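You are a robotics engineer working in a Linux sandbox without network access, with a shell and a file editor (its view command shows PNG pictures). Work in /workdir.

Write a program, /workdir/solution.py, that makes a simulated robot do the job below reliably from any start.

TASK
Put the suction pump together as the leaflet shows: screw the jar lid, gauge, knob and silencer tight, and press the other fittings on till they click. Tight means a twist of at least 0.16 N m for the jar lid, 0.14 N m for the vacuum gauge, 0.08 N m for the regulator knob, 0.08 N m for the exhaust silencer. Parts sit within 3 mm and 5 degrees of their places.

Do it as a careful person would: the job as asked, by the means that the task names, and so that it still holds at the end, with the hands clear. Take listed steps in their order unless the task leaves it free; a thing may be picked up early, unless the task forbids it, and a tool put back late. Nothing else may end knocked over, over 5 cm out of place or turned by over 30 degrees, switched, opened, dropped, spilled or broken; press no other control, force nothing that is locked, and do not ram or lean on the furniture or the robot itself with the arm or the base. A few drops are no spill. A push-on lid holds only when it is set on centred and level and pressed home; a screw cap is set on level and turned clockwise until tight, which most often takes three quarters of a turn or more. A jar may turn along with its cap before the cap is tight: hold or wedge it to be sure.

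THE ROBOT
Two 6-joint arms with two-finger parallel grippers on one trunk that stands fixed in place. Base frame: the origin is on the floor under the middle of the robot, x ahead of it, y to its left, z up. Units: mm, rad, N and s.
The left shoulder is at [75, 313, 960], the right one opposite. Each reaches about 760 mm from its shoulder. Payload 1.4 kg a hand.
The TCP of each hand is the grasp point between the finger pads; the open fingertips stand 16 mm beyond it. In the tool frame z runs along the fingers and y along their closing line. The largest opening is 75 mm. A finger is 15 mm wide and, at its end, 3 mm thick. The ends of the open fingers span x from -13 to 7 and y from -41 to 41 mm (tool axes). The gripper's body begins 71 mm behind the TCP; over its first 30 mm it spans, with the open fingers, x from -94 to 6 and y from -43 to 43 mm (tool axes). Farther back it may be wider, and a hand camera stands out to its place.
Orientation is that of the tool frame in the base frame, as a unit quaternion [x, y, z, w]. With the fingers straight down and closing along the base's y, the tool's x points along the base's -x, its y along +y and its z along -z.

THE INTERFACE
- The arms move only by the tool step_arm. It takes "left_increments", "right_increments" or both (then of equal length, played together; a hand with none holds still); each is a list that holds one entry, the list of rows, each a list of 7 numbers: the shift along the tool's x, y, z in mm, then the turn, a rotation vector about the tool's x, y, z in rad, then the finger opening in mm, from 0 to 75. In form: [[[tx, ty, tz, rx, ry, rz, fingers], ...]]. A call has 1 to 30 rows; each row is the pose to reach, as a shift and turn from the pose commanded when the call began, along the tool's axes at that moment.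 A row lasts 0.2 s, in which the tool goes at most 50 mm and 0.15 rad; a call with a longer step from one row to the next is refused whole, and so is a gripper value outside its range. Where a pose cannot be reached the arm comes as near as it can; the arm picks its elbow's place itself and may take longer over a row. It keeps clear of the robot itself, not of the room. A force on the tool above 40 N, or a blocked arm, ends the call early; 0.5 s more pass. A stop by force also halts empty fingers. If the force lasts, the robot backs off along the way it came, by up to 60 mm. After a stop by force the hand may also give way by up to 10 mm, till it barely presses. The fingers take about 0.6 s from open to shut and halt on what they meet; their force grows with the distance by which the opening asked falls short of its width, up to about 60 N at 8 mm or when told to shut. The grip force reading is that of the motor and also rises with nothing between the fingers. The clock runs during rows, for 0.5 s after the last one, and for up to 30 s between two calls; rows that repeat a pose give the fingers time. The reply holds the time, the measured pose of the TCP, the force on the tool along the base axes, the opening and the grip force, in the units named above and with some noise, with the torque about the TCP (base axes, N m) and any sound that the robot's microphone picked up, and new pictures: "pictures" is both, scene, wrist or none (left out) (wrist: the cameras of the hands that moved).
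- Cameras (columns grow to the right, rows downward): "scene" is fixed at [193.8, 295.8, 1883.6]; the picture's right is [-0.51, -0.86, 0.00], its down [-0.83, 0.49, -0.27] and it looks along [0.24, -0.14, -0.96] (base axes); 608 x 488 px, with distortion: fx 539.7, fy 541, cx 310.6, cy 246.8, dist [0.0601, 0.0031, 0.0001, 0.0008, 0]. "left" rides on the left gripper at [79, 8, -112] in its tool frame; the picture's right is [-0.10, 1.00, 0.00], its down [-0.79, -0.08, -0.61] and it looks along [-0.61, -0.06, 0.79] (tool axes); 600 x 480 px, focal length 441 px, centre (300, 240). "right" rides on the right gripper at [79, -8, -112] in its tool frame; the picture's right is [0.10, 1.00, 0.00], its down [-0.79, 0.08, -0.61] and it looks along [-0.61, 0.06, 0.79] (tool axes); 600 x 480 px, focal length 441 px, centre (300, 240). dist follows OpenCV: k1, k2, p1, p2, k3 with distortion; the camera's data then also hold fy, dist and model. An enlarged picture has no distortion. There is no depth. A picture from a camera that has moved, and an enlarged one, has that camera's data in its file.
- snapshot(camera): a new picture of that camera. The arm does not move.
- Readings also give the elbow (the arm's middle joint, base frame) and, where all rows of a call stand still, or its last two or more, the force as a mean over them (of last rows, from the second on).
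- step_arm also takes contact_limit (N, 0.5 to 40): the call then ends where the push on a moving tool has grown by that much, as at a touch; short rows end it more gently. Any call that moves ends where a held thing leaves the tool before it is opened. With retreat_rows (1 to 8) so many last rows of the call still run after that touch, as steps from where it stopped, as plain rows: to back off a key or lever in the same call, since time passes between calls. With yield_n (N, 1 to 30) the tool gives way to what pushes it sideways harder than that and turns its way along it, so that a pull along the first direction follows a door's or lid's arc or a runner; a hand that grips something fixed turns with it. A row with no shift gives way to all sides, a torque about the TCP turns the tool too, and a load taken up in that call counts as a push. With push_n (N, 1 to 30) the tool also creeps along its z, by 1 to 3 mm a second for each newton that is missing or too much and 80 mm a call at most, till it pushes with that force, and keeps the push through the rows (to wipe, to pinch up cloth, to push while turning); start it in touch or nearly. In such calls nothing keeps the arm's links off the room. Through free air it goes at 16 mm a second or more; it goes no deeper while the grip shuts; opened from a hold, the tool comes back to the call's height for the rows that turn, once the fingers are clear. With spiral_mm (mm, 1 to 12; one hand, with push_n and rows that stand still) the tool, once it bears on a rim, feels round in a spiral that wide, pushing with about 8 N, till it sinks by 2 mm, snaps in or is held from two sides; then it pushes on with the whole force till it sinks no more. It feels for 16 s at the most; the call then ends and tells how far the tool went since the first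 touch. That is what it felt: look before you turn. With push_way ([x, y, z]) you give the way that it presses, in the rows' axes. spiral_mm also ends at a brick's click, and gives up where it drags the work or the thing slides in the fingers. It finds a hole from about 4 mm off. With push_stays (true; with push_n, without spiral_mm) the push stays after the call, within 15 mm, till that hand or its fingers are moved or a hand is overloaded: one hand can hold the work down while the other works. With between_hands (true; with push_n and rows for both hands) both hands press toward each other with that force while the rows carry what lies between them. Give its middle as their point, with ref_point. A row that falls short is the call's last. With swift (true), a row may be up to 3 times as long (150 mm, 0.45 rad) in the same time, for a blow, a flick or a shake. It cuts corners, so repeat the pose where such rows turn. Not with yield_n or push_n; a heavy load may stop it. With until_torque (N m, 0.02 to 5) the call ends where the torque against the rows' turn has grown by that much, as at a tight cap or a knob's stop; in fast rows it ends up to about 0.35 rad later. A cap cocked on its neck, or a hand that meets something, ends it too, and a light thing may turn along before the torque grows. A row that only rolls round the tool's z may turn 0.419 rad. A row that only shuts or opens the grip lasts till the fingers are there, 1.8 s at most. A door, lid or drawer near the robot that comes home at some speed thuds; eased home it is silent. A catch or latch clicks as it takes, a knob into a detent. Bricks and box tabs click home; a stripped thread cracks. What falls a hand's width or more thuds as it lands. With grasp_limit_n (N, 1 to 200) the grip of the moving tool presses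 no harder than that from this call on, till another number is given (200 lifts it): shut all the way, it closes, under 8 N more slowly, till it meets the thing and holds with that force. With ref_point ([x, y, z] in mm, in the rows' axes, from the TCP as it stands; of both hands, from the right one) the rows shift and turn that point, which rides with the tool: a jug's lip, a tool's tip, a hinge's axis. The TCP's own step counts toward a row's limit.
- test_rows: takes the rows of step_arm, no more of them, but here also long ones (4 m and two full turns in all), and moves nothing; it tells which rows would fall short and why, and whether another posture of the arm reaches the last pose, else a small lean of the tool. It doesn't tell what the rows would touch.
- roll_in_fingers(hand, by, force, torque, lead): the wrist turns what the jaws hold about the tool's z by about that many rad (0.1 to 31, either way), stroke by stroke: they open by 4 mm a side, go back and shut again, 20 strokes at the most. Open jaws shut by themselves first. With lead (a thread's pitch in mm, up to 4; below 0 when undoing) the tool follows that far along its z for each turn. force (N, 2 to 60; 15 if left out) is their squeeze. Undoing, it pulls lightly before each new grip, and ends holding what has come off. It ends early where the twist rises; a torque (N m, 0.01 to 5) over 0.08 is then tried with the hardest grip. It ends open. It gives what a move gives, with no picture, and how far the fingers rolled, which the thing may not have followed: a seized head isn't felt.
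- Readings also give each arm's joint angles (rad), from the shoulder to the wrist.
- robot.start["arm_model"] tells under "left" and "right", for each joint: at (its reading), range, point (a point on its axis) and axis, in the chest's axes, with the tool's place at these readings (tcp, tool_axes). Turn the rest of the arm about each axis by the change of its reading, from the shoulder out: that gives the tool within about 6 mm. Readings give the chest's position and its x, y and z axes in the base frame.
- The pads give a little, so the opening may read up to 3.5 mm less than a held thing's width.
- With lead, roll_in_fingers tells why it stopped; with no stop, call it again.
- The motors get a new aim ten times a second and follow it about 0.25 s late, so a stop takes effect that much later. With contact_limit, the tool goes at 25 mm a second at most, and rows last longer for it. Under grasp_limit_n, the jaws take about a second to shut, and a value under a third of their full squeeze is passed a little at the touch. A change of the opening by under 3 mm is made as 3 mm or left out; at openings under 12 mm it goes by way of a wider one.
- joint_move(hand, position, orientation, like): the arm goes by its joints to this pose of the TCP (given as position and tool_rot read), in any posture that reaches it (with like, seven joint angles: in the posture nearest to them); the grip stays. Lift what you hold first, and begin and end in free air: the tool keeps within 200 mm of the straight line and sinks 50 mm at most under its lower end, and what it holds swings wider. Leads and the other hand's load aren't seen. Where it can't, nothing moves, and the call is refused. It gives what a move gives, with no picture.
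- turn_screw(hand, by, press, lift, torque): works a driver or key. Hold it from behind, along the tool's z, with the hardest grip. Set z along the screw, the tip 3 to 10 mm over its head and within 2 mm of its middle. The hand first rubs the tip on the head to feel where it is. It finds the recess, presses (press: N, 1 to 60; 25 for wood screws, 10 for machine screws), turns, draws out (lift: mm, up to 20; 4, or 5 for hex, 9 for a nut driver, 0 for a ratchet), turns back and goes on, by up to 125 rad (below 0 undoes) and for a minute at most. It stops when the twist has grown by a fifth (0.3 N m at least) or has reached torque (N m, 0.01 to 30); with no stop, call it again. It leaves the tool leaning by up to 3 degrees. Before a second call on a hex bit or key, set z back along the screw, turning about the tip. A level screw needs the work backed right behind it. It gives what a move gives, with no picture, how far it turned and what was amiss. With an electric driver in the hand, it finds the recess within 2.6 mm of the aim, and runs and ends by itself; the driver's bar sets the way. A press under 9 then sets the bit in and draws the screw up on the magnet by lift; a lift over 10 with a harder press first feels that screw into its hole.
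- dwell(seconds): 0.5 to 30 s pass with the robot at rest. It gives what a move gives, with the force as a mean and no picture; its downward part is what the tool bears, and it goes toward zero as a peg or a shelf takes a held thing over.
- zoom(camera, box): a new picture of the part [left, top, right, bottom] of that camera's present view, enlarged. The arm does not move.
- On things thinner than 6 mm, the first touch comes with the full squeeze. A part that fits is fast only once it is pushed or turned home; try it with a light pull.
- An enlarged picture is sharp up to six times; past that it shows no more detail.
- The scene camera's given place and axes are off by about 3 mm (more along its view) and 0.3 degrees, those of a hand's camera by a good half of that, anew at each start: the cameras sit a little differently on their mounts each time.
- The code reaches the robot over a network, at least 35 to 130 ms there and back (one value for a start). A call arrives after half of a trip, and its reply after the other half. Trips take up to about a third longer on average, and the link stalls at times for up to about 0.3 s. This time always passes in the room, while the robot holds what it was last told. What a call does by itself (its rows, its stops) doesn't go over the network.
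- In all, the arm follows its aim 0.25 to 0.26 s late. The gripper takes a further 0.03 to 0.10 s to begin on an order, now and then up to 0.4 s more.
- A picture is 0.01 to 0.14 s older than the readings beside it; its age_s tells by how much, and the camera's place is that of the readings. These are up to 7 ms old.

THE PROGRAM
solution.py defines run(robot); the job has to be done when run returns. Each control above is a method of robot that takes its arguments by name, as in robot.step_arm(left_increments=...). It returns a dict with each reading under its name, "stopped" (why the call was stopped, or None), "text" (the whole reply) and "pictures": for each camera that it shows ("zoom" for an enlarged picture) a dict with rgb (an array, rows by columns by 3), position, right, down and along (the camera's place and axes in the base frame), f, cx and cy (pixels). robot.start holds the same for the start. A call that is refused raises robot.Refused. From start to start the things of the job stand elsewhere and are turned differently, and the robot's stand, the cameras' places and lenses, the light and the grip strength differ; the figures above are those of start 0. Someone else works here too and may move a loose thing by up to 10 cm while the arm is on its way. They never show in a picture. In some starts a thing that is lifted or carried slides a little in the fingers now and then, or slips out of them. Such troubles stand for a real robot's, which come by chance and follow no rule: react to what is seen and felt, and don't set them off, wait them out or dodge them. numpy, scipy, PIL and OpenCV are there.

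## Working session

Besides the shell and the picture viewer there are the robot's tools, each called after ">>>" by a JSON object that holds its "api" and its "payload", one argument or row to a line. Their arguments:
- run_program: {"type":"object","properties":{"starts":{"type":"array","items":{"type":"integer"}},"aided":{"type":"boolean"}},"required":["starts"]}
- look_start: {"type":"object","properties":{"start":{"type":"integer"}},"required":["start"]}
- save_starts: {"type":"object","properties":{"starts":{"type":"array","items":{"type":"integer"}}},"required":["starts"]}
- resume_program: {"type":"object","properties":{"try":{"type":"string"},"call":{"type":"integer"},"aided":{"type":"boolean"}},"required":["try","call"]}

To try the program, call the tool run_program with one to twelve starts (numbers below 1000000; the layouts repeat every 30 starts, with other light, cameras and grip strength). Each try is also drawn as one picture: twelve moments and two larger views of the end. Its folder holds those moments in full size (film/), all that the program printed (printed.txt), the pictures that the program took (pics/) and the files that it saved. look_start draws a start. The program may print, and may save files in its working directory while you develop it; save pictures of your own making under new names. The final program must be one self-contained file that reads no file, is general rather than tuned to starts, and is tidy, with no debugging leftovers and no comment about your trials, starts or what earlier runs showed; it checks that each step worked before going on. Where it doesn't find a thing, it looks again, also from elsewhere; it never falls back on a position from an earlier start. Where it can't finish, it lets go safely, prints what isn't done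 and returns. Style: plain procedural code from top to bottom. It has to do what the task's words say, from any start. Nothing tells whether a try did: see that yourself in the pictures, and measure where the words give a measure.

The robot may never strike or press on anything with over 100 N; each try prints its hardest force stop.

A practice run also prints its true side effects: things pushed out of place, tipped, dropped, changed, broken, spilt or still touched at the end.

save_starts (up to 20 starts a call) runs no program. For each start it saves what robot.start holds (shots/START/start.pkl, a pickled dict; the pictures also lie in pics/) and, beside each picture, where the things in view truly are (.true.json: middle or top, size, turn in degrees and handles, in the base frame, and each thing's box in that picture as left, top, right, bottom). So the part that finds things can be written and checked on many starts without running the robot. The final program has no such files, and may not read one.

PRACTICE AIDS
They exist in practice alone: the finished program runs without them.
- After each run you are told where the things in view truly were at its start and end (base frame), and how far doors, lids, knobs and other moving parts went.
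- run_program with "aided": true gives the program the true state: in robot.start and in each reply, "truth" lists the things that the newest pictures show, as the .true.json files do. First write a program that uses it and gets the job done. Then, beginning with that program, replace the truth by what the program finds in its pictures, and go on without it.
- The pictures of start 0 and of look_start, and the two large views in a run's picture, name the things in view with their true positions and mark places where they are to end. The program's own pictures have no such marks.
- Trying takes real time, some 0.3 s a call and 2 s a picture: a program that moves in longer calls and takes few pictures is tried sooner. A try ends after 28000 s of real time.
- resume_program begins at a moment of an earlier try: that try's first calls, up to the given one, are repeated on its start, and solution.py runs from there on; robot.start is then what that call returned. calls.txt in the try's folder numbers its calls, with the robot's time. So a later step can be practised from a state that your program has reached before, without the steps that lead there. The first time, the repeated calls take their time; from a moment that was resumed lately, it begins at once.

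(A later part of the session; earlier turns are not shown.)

```bash
cd /workdir && cat src/f_plan.py
```

```text
# ---------------------------------------------------------------- how each part is held and where it goes

ANY, SQUARE, ACROSS = tuple(range(24)), (0, 6, 12, 18), (0, 12)
STEP = np.pi / 12
SHALLOWER = 3
# The ways of changing the grasp on a part, best first, with how often it passes from hand to hand.
CHANGES = {"hand over": 1, "set down": 0, "hand over twice": 2, "hand over thrice": 3}
LEANS = np.radians((-150, -130, -110, -90, -70, -50, -33, -22, -11, 0,
                    10, 20, 30, 40, 48, 55, 63, 75, 90, 110, 130, 150, 180))


def hold(at, width, sides=ANY, cost=0.0, slack=26):
    """A place for the pads by which a part can be fitted, with the azimuths (in steps) that suit it."""
    return {"frame": pose(None, at), "width": width, "sides": list(sides), "cost": cost, "final": True, "slack": slack}


def spare(at, width, sides=ANY, cost=0.0, rolled=False):
    """A hold that is only good for moving a part; rolled, the fingers close along its axis."""
    return {**hold(at, width, sides, cost), "frame": pose(rot_x(rolled * np.pi / 2), at), "final": False}


def job(way, on, at, entry, rest, holds, squeeze=30, stands=True):
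    """How a part is fitted, on what and where, and how far above that it first touches and comes to rest."""
    return {"way": way, "on": on, "at": np.array(at, float), "entry": entry, "rest": rest, "holds": holds,
            "squeeze": squeeze, "stands": stands}


JOBS = {
    "pump": job("tow", None, (0, 0, 0), 0, 0,
                [spare(np.add(at, 11 * UP), width, cost=4.5 - width / 4.5) for at, width in
                 ((HANDLE_SOCKETS[0], 18.4), (HANDLE_SOCKETS[1], 18.4), (FILTER_PORT, 21.4), (GAUGE_STUD, 12.2))]
                + [spare(np.add(HOLSTER_SOCKET, 18 * UP), 31.6)], 200),
    "jar": job("set", "pump", POCKET, 35, 0,
               [hold((0, 0, 70), 56, SQUARE), hold((0, 0, 95), 48, cost=1), spare((0, 0, 18), 56, SQUARE)], 25),
    "cage": job("set", "jar", (0, 0, 64), 36, 0,
                [hold((0, 0, 48), 24, slack=12),
                 spare((0, 0, 10), 24), spare((0, 0, 22), 24), spare((0, 0, 36), 48)], 20),
    "ball": job("lay", "cage", (0, 0, 49), 1, 3, [hold((0, 0, 13), 14)], 15),
    "gasket": job("lay", "cage", (0, 0, 38), 10, 7, [hold((0, 0, 5.5), 47)], 5),
    "lid": job("screw", "jar", (0, 0, 89.6), 17.5, 4,
               [hold((0, 0, 15), 58), hold((0, 0, 22), 58, cost=1), spare((0, 0, 6), 58)]),
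    "silencer": job("screw", "pump", SILENCER_STUD, 11.5, 4,
                    [hold((0, 0, 30), 25), hold((0, 0, 21), 25, cost=0.5), hold((0, 0, 37), 25, cost=1.5),
                     spare((0, 0, 4), 22), spare((0, 0, 20), 40, ACROSS, 1.5, rolled=True)]),
    "knob": job("screw", "pump", KNOB_STUD, 11.5, 8,
                [hold((0, 0, 21), 28), hold((0, 0, 26), 28, cost=1.5), spare((0, 0, 3), 19.4), spare((0, 0, 16), 28)]),
    "gauge": job("screw", "pump", GAUGE_STUD, 11.5, 3,
                 [hold((0, 0, 22), 43.6), hold((0, 0, 27), 43.6, cost=1.5),
                  spare((0, 0, 2), 22.8), spare((0, 0, 17), 43.6)]),
    "elbow": job("press", "lid", (0, -20.3, 26.3), 13.5, 8,
                 [hold((0, 0, 17), 14, (5, 6, 7, 17, 18, 19)), hold((0, 0, 23), 14, (5, 6, 7, 17, 18, 19), 1),
                  hold((0, -6.5, 19), 27, ACROSS, 1), spare((0, 0, 2), 14),
                  spare((0, 0, 13), 26, ACROSS, 1, rolled=True), spare((0, -16, 19), 8.5, cost=1, rolled=True)]),
    "filter": job("press", "pump", FILTER_PORT, 12.2, 8,
                  [hold((0, 0, 42.5), 10.8), hold((0, 0, 22), 44, cost=0.3), spare((0, 0, 3), 11.8)], stands=False),
    "holster": job("set", "pump", HOLSTER_SOCKET, 24.7, 0,
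                   [hold((0, 0, 72), 23.6), hold((0, 0, 82), 23.6, cost=0.5),
                    spare((0, 0, 14), 23.6), spare((0, 0, 36), 23.6)]),
    "pipe": job("press", "pump", (-46.3, 0, DECK + 32), 14, 8,
                [hold((27, 0, 41.3), 11.8, ACROSS), spare((-24, 0, 41.3), 11.8, ACROSS), spare((-41.5, 0, 10), 15.4),
                 spare((41.5, 0, 10), 18)]
                + [spare((x, 0, 41.3), 11.8, ACROSS, 0.5, rolled=True) for x in (-24, 24)]),
    "wand": job("set", "holster", (0, 0, 4), 81, 7,
                [hold((0, 0, 109), 14.8), spare((0, 0, 80), 14.8), spare((0, 0, 45), 6.6, cost=1.5)], stands=False),
    "handle": job("press", "pump", (45.15, 59.9, DECK), 15.1, 9,
                  [hold((0, 0, 57), 17.4, ACROSS)] + [spare((x, 0, z), 15.8) for x in (-42, 42) for z in (23, 38)]
                  + [spare((x, 0, 58), 14, ACROSS, 0.5, rolled=True) for x in (-23, 23)], stands=False),
}


def seat_poses(name):
    """The poses, alike by symmetry, in which a part may be put on."""
    base = pose_of(JOBS[name]["on"]) @ pose(None, JOBS[name]["at"])
    period = STEP if JOBS[name]["way"] == "screw" else KINDS[name]["period"] or STEP
    return base @ pose(rot_z(np.arange(0, 6.28, period)))


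def grasps_of(name):
    """Tool poses in a part's frame, by hold, lean and azimuth."""
    R = rot_z(STEP * np.arange(24)) @ rot_y(-LEANS)[:, None] @ DOWN
    return np.array([place["frame"] @ pose(R, -R @ PAD) for place in JOBS[name]["holds"]])


def grasp_on(name):
    """The tool's pose in the frame of the part that it holds."""
    return inverse(world["things"][name]["pose"])


def padded(balls):
    """The balls, with a margin round all but those of the fingers."""
    return balls + np.where(balls[..., 3:] > 12, (0, 0, 0, 4), 0)


def grasp_costs(name):
    """What each grasp costs in itself; infinite where it doesn't suit or the hand would meet the part."""
    grasps = grasps_of(name)
    costs = np.full(grasps.shape[:3], np.inf)
    for k, place in enumerate(JOBS[name]["holds"]):
        balls = carried(grasps[k][:, place["sides"]], padded(hand_balls(place["width"] + 3)))
        costs[k][:, place["sides"]] = np.where(gap_to(balls, name, np.eye(4), 2) > -1, place["cost"], np.inf)
    return costs


def backed(T, distance=40):
    return T @ pose(None, (0, 0, -distance))


def pose_costs(hand, T, width, without, leeway=0):
    """What it costs to have the tool at each pose and to back out of it; infinite where it can't, even with leeway."""
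    q = joints_at(hand, T)
    room = np.minimum(joint_room(hand, q), joint_room(hand, joints_at(hand, backed(T)))) + leeway / 80
    low = carried(T, BODY_BALLS)
    usable = (room > 0) & ((low[..., 2] - low[..., 3]).min(-1) > TABLE_Z + 3)
    costs = np.full(room.shape, np.inf)
    if usable.any():
        T, q, balls = T[usable], q[usable], hand_balls(width + 10)
        at, behind = arm_balls(hand, q, balls), carried(backed(T), balls)
        shut = carried(T, hand_balls(width)[balls[:, 2] > 5])
        grown = np.concatenate([shut, padded(at)], -2)
        beside = np.minimum(clearance(at + (0, 0, 9, 0), without, 14), clearance(behind, without, 14)) + leeway
        downward = np.arccos(np.clip(-T[:, 2, 2], -1, 1))
        cost = (downward ** 2 + 0.4 * (q[:, 4] - np.pi / 2) ** 2 + 0.08 * q[:, 5] ** 2 + 0.05 / (room[usable] + 0.03)
                + 6 / np.maximum(beside, 1))
        free = (clearance(grown, without, 2) > -1.5 - leeway) & (beside > 2) & (trunk_gap(behind) > 3)
        costs[usable] = np.where(free, cost, np.inf)
    return costs


def lifting_costs(hand, T, rise, leeway=0):
    """Nothing where the tool can go straight up from each pose, else infinite."""
    return np.where(joint_room(hand, joints_at(hand, shifted(T, rise * UP))) > -leeway / 80, 0, np.inf)


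def stroke_lengths(costs):
    """For each azimuth, how many steps the tool can turn clockwise from there."""
    free = np.stack([np.roll(costs, k, -1) < np.inf for k in range(13)])
    return np.maximum(np.cumprod(free, 0).sum(0) - 1, 0)


def hardest_push(hand, q):
    """The downward force at which the soft joints give so far that the arm counts as blocked."""
    effects = np.nan_to_num(jacobian(hand, q, PAD))
    give = (effects[..., 3:, :] * effects[..., 2:3, :] / 1000 / STIFFNESS).sum(-1)
    return 0.67 / (np.linalg.norm(give, axis=-1) + 1e-9)


def blindness(hand, name, T):
    """What each tool pose at a seat costs if the camera is below the seat, straight over it or behind a thing."""
    above = shifted(T, (JOBS[name]["entry"] + 5) * UP)
    sight = carried(above, np.c_[np.linspace(mount(hand)[:3, 3], PAD, 14)[:-3], np.zeros(11)])
    lower = sight[..., 0, 2] < seat_poses(name)[0][2, 3] + JOBS[name]["entry"] + 5
    plumb = unit(sight[..., 0, :3] - sight[..., -1, :3])[..., 2] > 0.975
    return 4 * lower + plumb + 1.5 * (clearance(sight, [name], 1) < 0)


def fitting_costs(hand, name, T, width, leeway=0):
    """What it costs to fit a part with the tool at poses that are listed by azimuth along the last axis."""
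    work = JOBS[name]
    lowest = shifted(T, 3 * UP) if work["way"] == "lay" else T
    costs = pose_costs(hand, lowest, width, [name], leeway) + lifting_costs(hand, T, work["entry"] + 24, leeway)
    costs += blindness(hand, name, T)
    if work["way"] == "screw":
        costs[stroke_lengths(costs) < 1] = np.inf
    if work["way"] == "press":
        costs += ((38 if name == "pipe" else 34) / hardest_push(hand, joints_at(hand, T))) ** 10
    return costs


def costs_on_seat(hand, name, seat, leeway):
    """What it costs to fit a part at one seat pose with each grasp, leaving aside how that suits the part itself."""
    grasps = grasps_of(name)
    costs = np.full(grasps.shape[:3], np.inf)
    for k, place in enumerate(JOBS[name]["holds"]):
        if place["final"]:
            costs[k] = fitting_costs(hand, name, seat @ grasps[k], place["width"], leeway)
    return costs


def seat_costs(hand, name, leeway=0):
    """What it costs to fit a part with each grasp."""
    seats = seat_poses(name)
    costs = costs_on_seat(hand, name, seats[0], leeway)
    if name == "ball":
        return np.full(costs.shape, costs.min())
    return np.min([np.roll(costs, k, -1) for k in range(0, 24, 24 // len(seats))], 0) + grasp_costs(name)


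def seat_choices(name, leeway=0):
    """Each hand's costs of fitting a part: with only the grasps that aren't much worse than the best, and with all."""
    seats = {hand: seat_costs(hand, name, leeway) for hand in HANDS}
    limit = min(costs.min() for costs in seats.values()) + 10
    return {hand: np.where(costs < limit, costs, np.inf) for hand, costs in seats.items()}, seats


def pick_costs(hand, name, T, leeway=0):
    """What it costs to pick a part at pose T up with each grasp, which may be a little shallower if need be."""
    grasps, costs = grasps_of(name), grasp_costs(name)
    for k, place in enumerate(JOBS[name]["holds"]):
        suits = costs[k] < np.inf
        tools = backed(T @ grasps[k][suits], SHALLOWER)
        costs[k][suits] += pose_costs(hand, tools, place["width"], [name], leeway)
        costs[k][suits] += lifting_costs(hand, tools, 50, leeway)
    return costs


def all_seats_in_reach():
    """Whether each part can be fitted in its turn, even with the pump a little farther and the elbow far off."""
    things = dict(world["things"])
    put("pump", shifted(pose_of("pump"), (8, 0, 0)))
    reached = True
    for name in PARTS:
        reached = reached and any(seat_costs(hand, name).min() < 9 for hand in HANDS)
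        put(name, min(seat_poses(name), key=lambda T: T[0, 1]))
    world["things"] = things
    return reached


def plan_towing():
    """The hand, grasp and way, if there are any, for pulling the pump nearer so that it swings into no tray."""
    T, skin, options = pose_of("pump"), part_balls("pump", np.eye(4)), []
    tools = T @ grasps_of("pump")
    for hand in HANDS:
        costs = pick_costs(hand, "pump", T) - 8 * tools[..., 0, 2]
        for index in cheapest(np.where(costs == costs.min(-1, keepdims=True), costs, np.inf), 40):
            point, way = apply(tools[index], PAD), -45 * unit(tools[index][:3, 2] * (1, 1, 0))
            lever = (point - apply(T, PUMP_BALANCE)) * (1, 1, 0)
            swung = pose(rot_z(np.cross(lever, way)[2] / (60 ** 2 + lever @ lever)), point + way) @ shifted(T, -point)
            ends = carried(np.array([shifted(T, way), swung]), skin)
            gaps = np.min([gap_to(ends, tray, pose_of(tray), 35) for tray in TRAYS], 0)
            if way[0] < -25 and gaps.max() > 3:
                options.append((costs[index] - gaps.min() / 8 + 3 * length(difference(swung, T)[3:]), hand, index, way))
    return min(options, key=lambda option: option[0], default=(0,))[1:]


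def cheapest(costs, count):
    """The indices of the least finite costs, best first."""
    order = np.argsort(costs, axis=None)[:count]
    return [np.unravel_index(k, costs.shape) for k in order if costs.flat[k] < np.inf]


def best_seat(hand, name):
    """Which of a held part's seat poses suits the arm best, or None."""
    held, width = world["things"][name]["pose"], arms[hand]["opening"]
    if name == "ball":
        grasps = grasps_of(name)[0]
        for index in cheapest(fitting_costs(hand, name, seat_poses(name)[0] @ grasps, width), 1):
            R = grasps[index][:3, :3].T
            put(name, pose(R, apply(held, SHAPES[name]["middle"]) - R @ SHAPES[name]["middle"]), hand)
            return 0
    costs = fitting_costs(hand, name, seat_poses(name) @ inverse(held), width, 2)
    return costs.argmin() if arms[hand]["hold"]["final"] and costs.min() < np.inf else None


def plan_tamping(name, opening):
    """The hand and grasp that suit best for pressing on a part that is on its seat."""
    grasps = grasps_of(name)[0]
    tools = shifted(pose_of(name) @ grasps, 3 * UP)
    costs = [fitting_costs(hand, name, tools, opening)
             + np.nan_to_num(np.abs(joints_at(hand, tools) - true_joints(hand))).max(-1) for hand in HANDS]
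    for k, *index in cheapest(np.array(costs), 1):
        return HANDS[k], grasps[tuple(index)]
    raise Setback("no hand can press it down")


def plan_pressing(name):
    """The hand and grasp that suit best for pressing home a part that sticks on its seat."""
    costs = np.array([costs_on_seat(hand, name, pose_of(name), 2) for hand in HANDS]) + grasp_costs(name)
    for k, *index in cheapest(costs, 1):
        return HANDS[k], tuple(index)
    raise Setback("no hand can press it home")


def plan_strokes(name):
    """The hand, the grasp and the angle of the longest easy stroke for screwing a started part down."""
    tools, width = pose_of(name) @ grasps_of(name)[0], JOBS[name]["holds"][0]["width"]
    costs = np.array([pose_costs(hand, tools, min(width + 8, 65), [name]) for hand in HANDS]) + grasp_costs(name)[0]
    worst = np.maximum.accumulate([np.roll(costs, k, -1) for k in range(13)])[1:]
    for steps, k, *index in cheapest(worst + 30 / np.arange(1, 13)[:, None, None, None], 1):
        return HANDS[k], (0, *index), STEP * (steps + 1)
    raise Setback("no hand can turn it")


# ---------------------------------------------------------------- changing the grasp


def ways_to_rest(name, grasp):
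    """The turns in which a held part can lie or stand, the one in which the tool comes most steeply first."""
    rests = KINDS[name]["rests"][0 if JOBS[name]["stands"] else 1:]
    spins = rot_z(np.arange(0, 6.28, KINDS[name]["period"] or STEP))
    rests = [min(R @ spins, key=lambda R: R[2] @ grasp[:3, 2]) for R in rests]
    return sorted(rests, key=lambda R: R[2] @ grasp[:3, 2])


def plan_setting_down(hand, name, grasp, width, R, seats=None):
    """A free pose in which a hand can set a part down, tilted by R, and from which it can go to its seats; or None."""
    places = world["random"].uniform((180, -450, 0), (680, 600, 0), (2500, 3))
    places = places[work_area(places, -30)]
    places[:, 2] = floor_height(places)
    reach = np.linalg.norm((SHAPES[name]["corners"] - SHAPES[name]["middle"]) @ R[:2].T, axis=1).max()
    around = places[:, None] + np.vstack([circle(reach + 14, 16), circle(reach / 2, 6)])
    free = (((floor_height(around) == places[:, 2:]) & work_area(around, 0)).all(1) & (places[:, 2] < TABLE_Z + 10)
            & (clearance(np.concatenate([around + 7 * UP, 0 * around[..., :1]], -1), [name], 7) > 6))
    if not free.any():
        return None
    spins = rot_z(world["random"].uniform(0, 2 * np.pi, free.sum()))
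    T = np.array([resting_pose(name, spin @ R, place) for spin, place in zip(spins, places[free])])
    costs = pose_costs(hand, T @ grasp, width, [name]) + lifting_costs(hand, T @ grasp, 40) + np.abs(T[:, 1, 3]) / 150
    costs += (~work_area(places[free, None] - np.outer((60, 80, 100), (1, 0, 0)), 0)).sum(1)
    options = []
    for index in cheapest(costs, 30):
        onward = min((pick_costs(each, name, T[index]) + seats[each]).min() for each in HANDS) if seats else 0
        if onward < np.inf:
            options.append((costs[index] + onward, T[index]))
        if len(options) == 4:
            break
    return min(options, key=lambda option: option[0], default=(0, None))[1]


def room_beside(name, grasp, width, costs):
    """Adds to the costs of a second hand's grasps what the nearness of the first hand costs."""
    first = carried(grasp, np.vstack([hand_balls(width), hand_balls(width + 10)[:2 * len(FINGER_BALLS)]]))
    grasps, costs = grasps_of(name), costs.copy()
    for k, place in enumerate(JOBS[name]["holds"]):
        costs[k][grasps[k][..., :3, 2] @ grasp[:3, 2] > 0.3] = np.inf
        usable = costs[k] < np.inf
        if usable.any():
            balls = hand_balls(place["width"] + 14)
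            balls[:, 3] *= 1.4
            gaps = gap_between(carried(grasps[k][usable], balls), first)
            costs[k][usable] += np.where(gaps > 2.5, 15 / np.maximum(gaps, 1), np.inf)
    return costs


def plan_meeting(hand, grasp, second):
    """A pose in the air at which both hands reach a part with their grasps, or None."""
    random = world["random"]
    R = Rotation.from_quat(random.normal(size=(6000, 4))).as_matrix()
    T = pose(R, random.uniform((300, -120, 880), (520, 120, 1150), (len(R), 3)))
    tools = {hand: T @ grasp, OTHER[hand]: T @ second}
    q = {each: joints_at(each, tools[each]) for each in HANDS}
    room = np.min([joint_room(each, joints_at(each, backed(tools[each], distance)))
                   for each in HANDS for distance in (0, 45)], 0)
    for index in cheapest(np.where(room > 0.04, T[:, 2, 3] / 1500 - np.minimum(room, 0.25), np.inf), 40):
        balls = [arm_balls(each, q[each][index], BODY_BALLS) for each in HANDS]
        gaps = [min(clearance(own), trunk_gap(own), gap_between(own[:10], other))
                for own, other in (balls, balls[::-1])]
        if min(gaps) > 35 and clearance(np.c_[T[index][None, :3, 3], 50]) > 40:
            return T[index]
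    return None


def plan_handing_over(hand, name, grasp, width, seats, passes):
    """The other hand's grasp and the part's pose for the first of the passes after which it can be fitted; or None."""
    costs = seats[OTHER[hand]] if passes == 1 else grasp_costs(name) + world["random"].uniform(0, 1, seats[hand].shape)
    if seats[OTHER[hand] if passes % 2 else hand].min() == np.inf:
        return None
    for index in cheapest(room_beside(name, grasp, width, costs), 8 if passes < 3 else 4):
        second, place = grasps_of(name)[index], JOBS[name]["holds"][index[0]]
        if passes == 1 or plan_handing_over(OTHER[hand], name, second, place["width"], seats, passes - 1):
            T = plan_meeting(hand, grasp, second)
            if T is not None:
                return index, T
    return None


def plan_change(way, hand, name, grasp, width, seats):
    """The other hand's grasp (None to set down) and the part's pose for one way of changing grasps, or None."""
    if CHANGES[way]:
        return plan_handing_over(hand, name, grasp, width, seats, CHANGES[way])
    for R in ways_to_rest(name, grasp)[:2]:
        T = plan_setting_down(hand, name, grasp, width, R, seats) if R[2] @ grasp[:3, 2] < -0.2 else None
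        if T is not None:
            return None, T
    return None


def choose_grasp(name, leeway=0):
    """The hand and grasp with which to pick a part up: one that also fits it, or else one that can be changed."""
    good, seats = seat_choices(name, leeway / 3)
    picks = np.array([pick_costs(hand, name, pose_of(name), leeway) for hand in HANDS])
    direct = picks + [seats[hand] for hand in HANDS]
    easiest = min(seats[hand].min() for hand in HANDS)
    if direct.min() > picks.min() + easiest + 4:
        picks += world["random"].uniform(0, 1, picks.shape)
        choicest = np.where(picks == picks.min(-1, keepdims=True), picks, np.inf)
        for wanted, way in product((good, seats), CHANGES):
            for k, *index in cheapest(choicest, 40 if CHANGES[way] else 6):
                index, width = tuple(index), JOBS[name]["holds"][index[0]]["width"]
                if plan_change(way, HANDS[k], name, grasps_of(name)[index], width, wanted):
                    return HANDS[k], index, way
    for k, *index in cheapest(direct, 1):
        return HANDS[k], tuple(index), None
    for k, *index in cheapest(picks + easiest, 1):
        return HANDS[k], tuple(index), "set down"
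    if leeway < 5:
        return choose_grasp(name, leeway + 2.5)
    lose(name)
    raise Setback("no grasp suits it")
```

```bash
cd /workdir && cat src/d_motion.py
```

```text
# ---------------------------------------------------------------- reach and clearance

TRUNK = np.array([block(165, 435, 790, 890), drum(145, 0, 880), drum(60, 880, 1900), drum(65, 880, 990, 60, 300),
                  drum(65, 880, 990, 60, -300)])


class Setback(Exception):
    """A step didn't go as planned."""


def attempt(what, step, *arguments):
    """Runs a step, and tells of a setback in it. Returns whether there was none."""
    try:
        step(*arguments)
    except (Setback, ValueError, world["robot"].Refused) as setback:
        print(f"{what}: {setback}")
        return False
    return True


def true_joints(hand):
    return arms[hand]["q"] + joint_error(arms[hand])


def joints_at(hand, T):
    """The true joint angles for a tool pose or a stack of them."""
    return joints_for(hand, inverse(root_error(hand)) @ T)


def joint_room(hand, q):
    """How far true joint angles stay from the limits and from a stretched elbow; negative if out of reach."""
    read = q - arms[hand]["calibration"][OFFSET]
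    room = np.minimum(read - JOINT_LOW, JOINT_HIGH - read).min(-1)
    return np.nan_to_num(np.minimum(room, (read[..., 2] - 0.53) / 2) - 0.03, nan=-1)


def finger_balls():
    """Balls (x, y, z, radius) that fill the finger on the +y side when the hand is shut."""
    sections, balls = np.array(FINGER), []
    for z in (14.5, 11, 7, 2, -4, -11, -19, -28, -38, -49, -58):
        front, back, inner, outer = (np.interp(z, sections[:, 0], sections[:, k]) for k in (1, 2, 3, 4))
        r = max((outer - inner) / 2 + 0.3, 1.5)
        count = int((front - back - 2 * r) / (4 + r)) + 2
        balls += [(x, inner + r, z, r) for x in np.linspace(back + r - 2, front - r, count)]
    return np.array(balls)


FINGER_BALLS = finger_balls()
BODY_BALLS = np.array([(x, y, -79, 14) for x in np.linspace(-88, -5, 5) for y in np.linspace(-32, 32, 4)]
                      + [(-44, 0, z, 34) for z in (-112, -140, -166)] + [(x, 0, -118, 16) for x in (0, 22, 44, 62)]
                      + [(86, y, -121, 21) for y in (-7, 7)], float)


def hand_balls(opening):
    finger = FINGER_BALLS + (0, opening / 2, 0, 0)
    return np.vstack([finger, finger * (1, -1, 1, 1), BODY_BALLS])


def part_balls(name, T):
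    """Points on the skin of a part at pose T, as balls of no size."""
    solid = SHAPES[name]
    skin = np.vstack([solid["a"] + (solid["b"] - solid["a"]) * share for share in np.linspace(0, 1, 10)])
    skin = skin[np.unique(np.rint(skin / max(5, solid["radius"] / 6)), axis=0, return_index=True)[1]]
    return np.c_[apply(T, skin), np.zeros(len(skin))]


def carried(T, balls):
    points = apply(T, balls[:, :3])
    return np.concatenate([points, np.broadcast_to(balls[:, 3:], points.shape[:-1] + (1,))], -1)


def arm_balls(hand, q, at_tool):
    """Balls that fill an arm and the given balls at its tool, for true joint angles or a stack of them."""
    T, hinges, axes = chain(hand, q)
    centres = [hinges[..., k, :] + (hinges[..., k + 1, :] - hinges[..., k, :]) * share
               for k, shares in ((1, (0.5, 0.75, 1)), (2, (0.2, 0.4, 0.6, 0.8, 1))) for share in shares]
    centres += [hinges[..., 4, :] + axes[..., 4, :] * SIDE[hand] * reach for reach in (-45, 60)]
    links = apply(root_error(hand), np.stack(centres, -2))
    links = np.concatenate([links, np.full(links.shape[:-1] + (1,), 45.0)], -1)
    return np.concatenate([links, carried(root_error(hand) @ T, at_tool)], -2)


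def bulk_distance(bulk, points):
    beyond = np.abs(points[..., None, :] - bulk[:, :3]) - bulk[:, 3:6]
    x, y, z = beyond[..., 0] + bulk[:, 6], beyond[..., 1] + bulk[:, 6], beyond[..., 2]
    flat = np.hypot(np.maximum(x, 0), np.maximum(y, 0)) + np.minimum(np.maximum(x, y), 0) - bulk[:, 6]
    return (np.hypot(np.maximum(flat, 0), np.maximum(z, 0)) + np.minimum(np.maximum(flat, z), 0)).min(-1)


def gap_to(balls, name, T, most=60.0):
    """The least distance of each set of balls from a thing at pose T, or most if that is less."""
    solid = SHAPES[name]
    local = apply(inverse(T), balls[..., :3])
    near = (np.abs(local - solid["middle"]) < solid["corners"].max(0) - solid["middle"] + most + balls[..., 3:]).all(-1)
    gaps = np.full(near.shape, float(most))
    gaps[near] = bulk_distance(solid["bulk"], local[near]) - balls[near][:, 3]
    return np.minimum(gaps.min(-1), most)


def clearance(balls, without=(), most=60.0):
    """The least distance of each set of balls from the table, the wall on its left and the things on it."""
    gaps = np.minimum(balls[..., 2] - TABLE_Z, world["wall"] - balls[..., 1]) - balls[..., 3]
    gaps = np.minimum(gaps.min(-1), most)
    for name in world["things"]:
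        if name not in without and parent_of(name) not in HANDS:
            gaps = np.minimum(gaps, gap_to(balls, name, pose_of(name), most))
    return gaps


def trunk_gap(balls):
    """How far an arm's balls keep from the robot's trunk, from the forearm on."""
    return (bulk_distance(TRUNK, balls[..., 4::2, :3]) - balls[..., 4::2, 3]).min(-1)


def gap_between(balls, others):
    a, b = balls[..., :3], others[:, :3]
    squares = (a ** 2).sum(-1)[..., None] + (b ** 2).sum(-1) - 2 * a @ b.T
    return (np.sqrt(np.maximum(squares, 0)) - balls[..., 3:] - others[:, 3]).min((-1, -2))


def held_by(hand):
    return next((name for name in world["things"] if parent_of(name) == hand), None)


def lose(name):
    """Forgets a part that is no longer where it was, but for the place to look first."""
    world["lost"][name] = middle_of(name)
    del world["things"][name]


def laden_balls(hand):
    """The hand as it is, with what it holds."""
    name, balls = held_by(hand), hand_balls(arms[hand]["opening"])
    return np.vstack([balls, part_balls(name, world["things"][name]["pose"])]) if name else balls


def arm_clearance(hand, q):
    """Each posture's distance from things, from the trunk and from the other arm."""
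    balls = arm_balls(hand, q, laden_balls(hand))
    other = arm_balls(OTHER[hand], true_joints(OTHER[hand]), laden_balls(OTHER[hand])[::2])
    unseen = (balls[..., 2] - balls[..., 3]).min(-1) - world["unseen top"]
    return np.minimum.reduce([clearance(balls), gap_between(balls, other), trunk_gap(balls) + 15, unseen])


# ---------------------------------------------------------------- moving the arms

STIFFNESS = np.array([80.0, 80, 80, 10, 10, 10])
# How far a joint trails its command through friction, and how much that and its droop grow with the weight's lever.
FRICTION = np.array([0.0065, 0.009, 0.0085, 0.012, 0.0115, 0.012])
BINDING = np.array([0, 0.068, 0.024, 0.028, 0.12, 0])
DROOP = np.array([0, 0.022, 0.008, 0.014, 0.095, 0])
BACK_AND_ON = np.array([[-1], [1]])
DRAG = np.array([0.3, 0.3, 0.3, 0.75, 0.75, 0.75])
SWEEP = np.array([20, 20, 16, 9, 7, 5])
PARKED = np.array([-0.9, -0.15, 1.8, 1.4, np.pi / 2, 0.0])


def take_in(reply):
    for hand, arm in arms.items():
        q = np.delete(reply[hand + "_joint angles"], 2)
        levers, miss = jacobian(hand, q)[:3], reply[hand + "_position"] - forward(hand, q)[:3, 3]
        q += levers.T @ np.linalg.solve(levers @ levers.T + 4e4 * np.eye(3), miss)
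        arm["lag"] = np.clip(arm["lag"] + (q - arm.get("q", q)) / 0.004, -1, 1)
        arm.update(q=q, levers=weight_levers(hand, q), opening=reply[hand + "_opening"],
                   force=np.array(reply.get(hand + "_mean force", reply[hand + "_wrist_force"])))
    world["heard"] += " ".join(line for line in reply["text"].splitlines() if line.startswith("heard"))
    return reply


def rest_here(hand):
    """Makes the arm's present pose its commanded one."""
    arm = arms[hand]
    q = np.clip(arm["q"], JOINT_LOW + 0.01, JOINT_HIGH - 0.01)
    T = forward(hand, q)
    arm.update(command=q, push=np.zeros(3))
    try:
        take_in(world["robot"].joint_move(hand=hand, position=T[:3, 3].tolist(), like=np.insert(q, 2, 0).tolist(),
                                          orientation=Rotation.from_matrix(T[:3, :3]).as_quat().tolist()))
    except world["robot"].Refused as refusal:
        print(f"The {hand} arm keeps its last command: {refusal}")


def strides(hand, path):
    """The size of each step between joint vectors: the tool's shift in mm, or what its or a joint's turn is worth."""
    T = forward(hand, path)
    turns = rot_vector(T[1:, :3, :3] @ np.swapaxes(T[:-1, :3, :3], 1, 2))
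    return np.maximum.reduce([np.linalg.norm(np.diff(T[:, :3, 3], axis=0), axis=1), 310 * np.linalg.norm(turns, axis=1),
                              200 * np.abs(np.diff(path, axis=0)).max(1)])


def drive(hand, commands, opening=None, **options):
    """Sends the motors through joint commands, one row each unless a step is too long; half-way the opening may change.

    Returns whether a torque limit among the options ended the move.
    """
    arm = arms[hand]
    path = np.vstack([arm["command"], np.clip(commands, JOINT_LOW + (0, 0, 0.3, 0, 0, 0) + 0.005, JOINT_HIGH - 0.005)])
    counts = (strides(hand, path) / (115 if options.get("swift") else 45)).astype(int) + 1
    path = np.vstack([np.linspace(a, b, n + 1)[1:] for a, b, n in zip(path, path[1:], counts)])
    grips = np.full(len(path), float(arm["grip"]))
    if opening is not None:
        arm["grip"] = grips[len(path) // 2:] = opening
    for piece in np.array_split(np.arange(len(path)), (len(path) + 29) // 30):
        steps = inverse(forward(hand, arm["command"])) @ forward(hand, path[piece])
        rows = np.c_[steps[:, :3, 3], rot_vector(steps[:, :3, :3]), grips[piece]]
        reply = take_in(world["robot"].step_arm(**{hand + "_increments": [rows.tolist()]}, **options))
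        arm["command"], stopped = path[piece[-1]], reply["stopped"]
        if stopped:
            for each in HANDS:
                rest_here(each)
            if "left the tool" in stopped and held_by(hand):
                lose(held_by(hand))
            if "torque" not in stopped:
                raise Setback(f"the {hand} arm was {stopped}")
            return True
        if held_by(hand) and arm["opening"] < arm["hold"]["width"] / 2 - 1:
            lose(held_by(hand))
            raise Setback("it has slipped out of the fingers")
        if "out of reach" in reply["text"]:
            rest_here(hand)
            break
    return False


def friction(hand, q):
    """How far each joint's command has to lead in order to turn it back, and on."""
    levers = weight_levers(hand, q)
    levers[1] -= 0.6 * levers[2]
    return arms[hand]["friction"] + BACK_AND_ON * BINDING * np.abs(levers) - DROOP * levers


def holding(hand, q, lead=0):
    """The command under which an arm at q keeps up its push and is about to turn each joint back (-1) or on (1)."""
    back, on = friction(hand, q)
    load = jacobian(hand, q + joint_error(arms[hand]), PAD)[:3].T @ arms[hand]["push"] / 1000 / STIFFNESS
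    return q + load + (on + back) / 2 + (on - back) / 2 * lead


def commands_along(hand, path, pace, rest):
    """Commands that follow true joint angles at pace mm a row, leading each joint by its friction and drag."""
    arm = arms[hand]
    if joint_room(hand, path).min() < -0.15:
        raise Setback(f"the way is out of the {hand} arm's reach")
    path = np.vstack([arm["q"], path - joint_error(arm)])
    path = np.vstack([path[0]] + [np.linspace(a, b, 7)[1:] for a, b in zip(path, path[1:])])
    clock = np.r_[0, np.cumsum(strides(hand, path) / pace + 1e-9)]
    speed = np.r_[0.5, np.ones(int(clock[-1])), 0.6, 0.2]
    times = np.r_[0, np.cumsum(speed)] / speed.sum() * clock[-1]
    path = np.stack([np.interp(times, clock, column) for column in path.T], 1)
    rates = np.gradient(np.vstack([path, path[-1]]), axis=0)
    lead, commands = np.zeros(6), []
    for k in range(1, len(path)):
        lead = np.clip(lead + (path[k] - path[k - 1]) / 0.002, -1, 1)
        commands.append(holding(hand, path[k], lead) + DRAG * rates[k])
    arm["lead"] = lead
    return commands + [holding(hand, path[-1], lead)] * rest


def glide(hand, poses, pace=12.0, rest=1):
    """Moves the tool along straight lines through the poses."""
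    path, here = [], tool_pose(arms[hand])
    for T in poses:
        step = difference(T, here)
        count = int(max(length(step[:3]) / 8, length(step[3:]) / 0.05)) + 1
        path += [nudged(here, step * (k + 1) / count) for k in range(count)]
        here = T
    drive(hand, commands_along(hand, joints_at(hand, np.array(path)), pace, rest))


def is_free(hand, a, b, ends):
    """Whether the way from one posture to another keeps its margin, or near a route's ends as clear as these are."""
    path = np.linspace(a, b, int(np.abs(b - a) @ SWEEP) + 3)
    for part in (path[1::5], path):
        places = forward(hand, part)[:, :3, 3]
        needed = [np.minimum(margin, gap - 2 + margin / 140 * np.linalg.norm(places - end, axis=1))
                  for end, gap, margin in ends]
        if (arm_clearance(hand, part) < np.min(needed, 0)).any():
            return False
    return not held_by(hand) or places[:, 0].min() > min(260, *(end[0] - 10 for end, *_ in ends))


def route(hand, goal, margin=28):
    """Joint waypoints to a goal, from two trees of free ways that grow about the straight one until they meet."""
    start, random = true_joints(hand), world["random"]
    ends = [(forward(hand, q)[:3, 3], min(arm_clearance(hand, q), margin), margin) for q in (start, goal)]
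    if is_free(hand, start, goal, ends):
        return [goal]
    trees = [[[start]], [[goal]]]
    for count in range(1200):
        aside = random.normal(size=6) * (0.4, 0.4, 0.5, 0.6, 0.5, 0.4) - (0, 0.4, 0, 0, 0, 0)
        aim = start + (goal - start) * random.uniform() + (0.1 + count / 700) * aside
        aim = np.clip(aim, JOINT_LOW + 0.12, JOINT_HIGH - 0.12)
        ways = [min(tree, key=lambda way: np.abs(way[-1] - aim) @ SWEEP) for tree in trees]
        grown, other = ways[count % 2], ways[1 - count % 2]
        via = grown[-1] + (aim - grown[-1]) * random.uniform(0.2, 1)
        if joint_room(hand, via) > 0 and is_free(hand, grown[-1], via, ends):
            trees[count % 2].append(grown + [via])
            if is_free(hand, via, other[-1], ends):
                return shortened(hand, ways[0] + [via] + ways[1][::-1], ends)
    if margin > 7:
        return route(hand, goal, margin / 2)
    raise Setback(f"no free way for the {hand} arm")


def shortened(hand, way, ends):
    """The waypoints after the first that can't be left out."""
    if len(way) == 1:
        return []
    farthest = next(k for k in range(len(way) - 1, 0, -1) if k == 1 or is_free(hand, way[0], way[k], ends))
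    return [way[farthest]] + shortened(hand, way[farthest:], ends)


def travel(hand, goal, opening=None, rest=2):
    """Brings an arm to true joint angles round what is in the way, and learns its friction from where it stops."""
    arm = arms[hand]
    if np.isnan(goal).any():
        raise Setback(f"the place is out of the {hand} arm's reach")
    arm["opening"] = max(arm["opening"], opening or 0)
    path = np.array(route(hand, goal))
    arm["error"] = np.zeros(6)
    drive(hand, commands_along(hand, path, 38, rest), opening)
    if np.abs(true_joints(hand) - goal).max() > 0.1:
        raise Setback(f"the {hand} arm didn't get where it was sent")
    surprise = np.clip(arm["command"] - arm["q"] - friction(hand, arm["q"]), -0.012, 0.012)
    arm["friction"] += 0.05 * rest * (arm["lead"] == BACK_AND_ON) * surprise


def set_grip(hand, opening, force=200):
    arms[hand]["grip"] = opening
    drive(hand, [arms[hand]["command"]], grasp_limit_n=force)


def snap(hand):
    return make_view(hand, world["robot"].snapshot(camera=hand)["pictures"][hand])


def begin(robot):
    world.update(robot=robot, random=np.random.default_rng(0), things={}, fitted=[], lost={}, doubted={}, change=None,
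                 heard="", shifts=0, wall=630)
    world["unseen top"] = TABLE_Z + 160
    for hand in HANDS:
        arms[hand] = {"hand": hand, "calibration": np.zeros(len(CALIBRATION_SPREAD)), "gain": np.ones(3, np.float32),
                      "error": np.zeros(6), "lag": np.zeros(6), "friction": BACK_AND_ON * FRICTION, "grip": 75}
    take_in(robot.start)
    for hand in HANDS:
        rest_here(hand)
```

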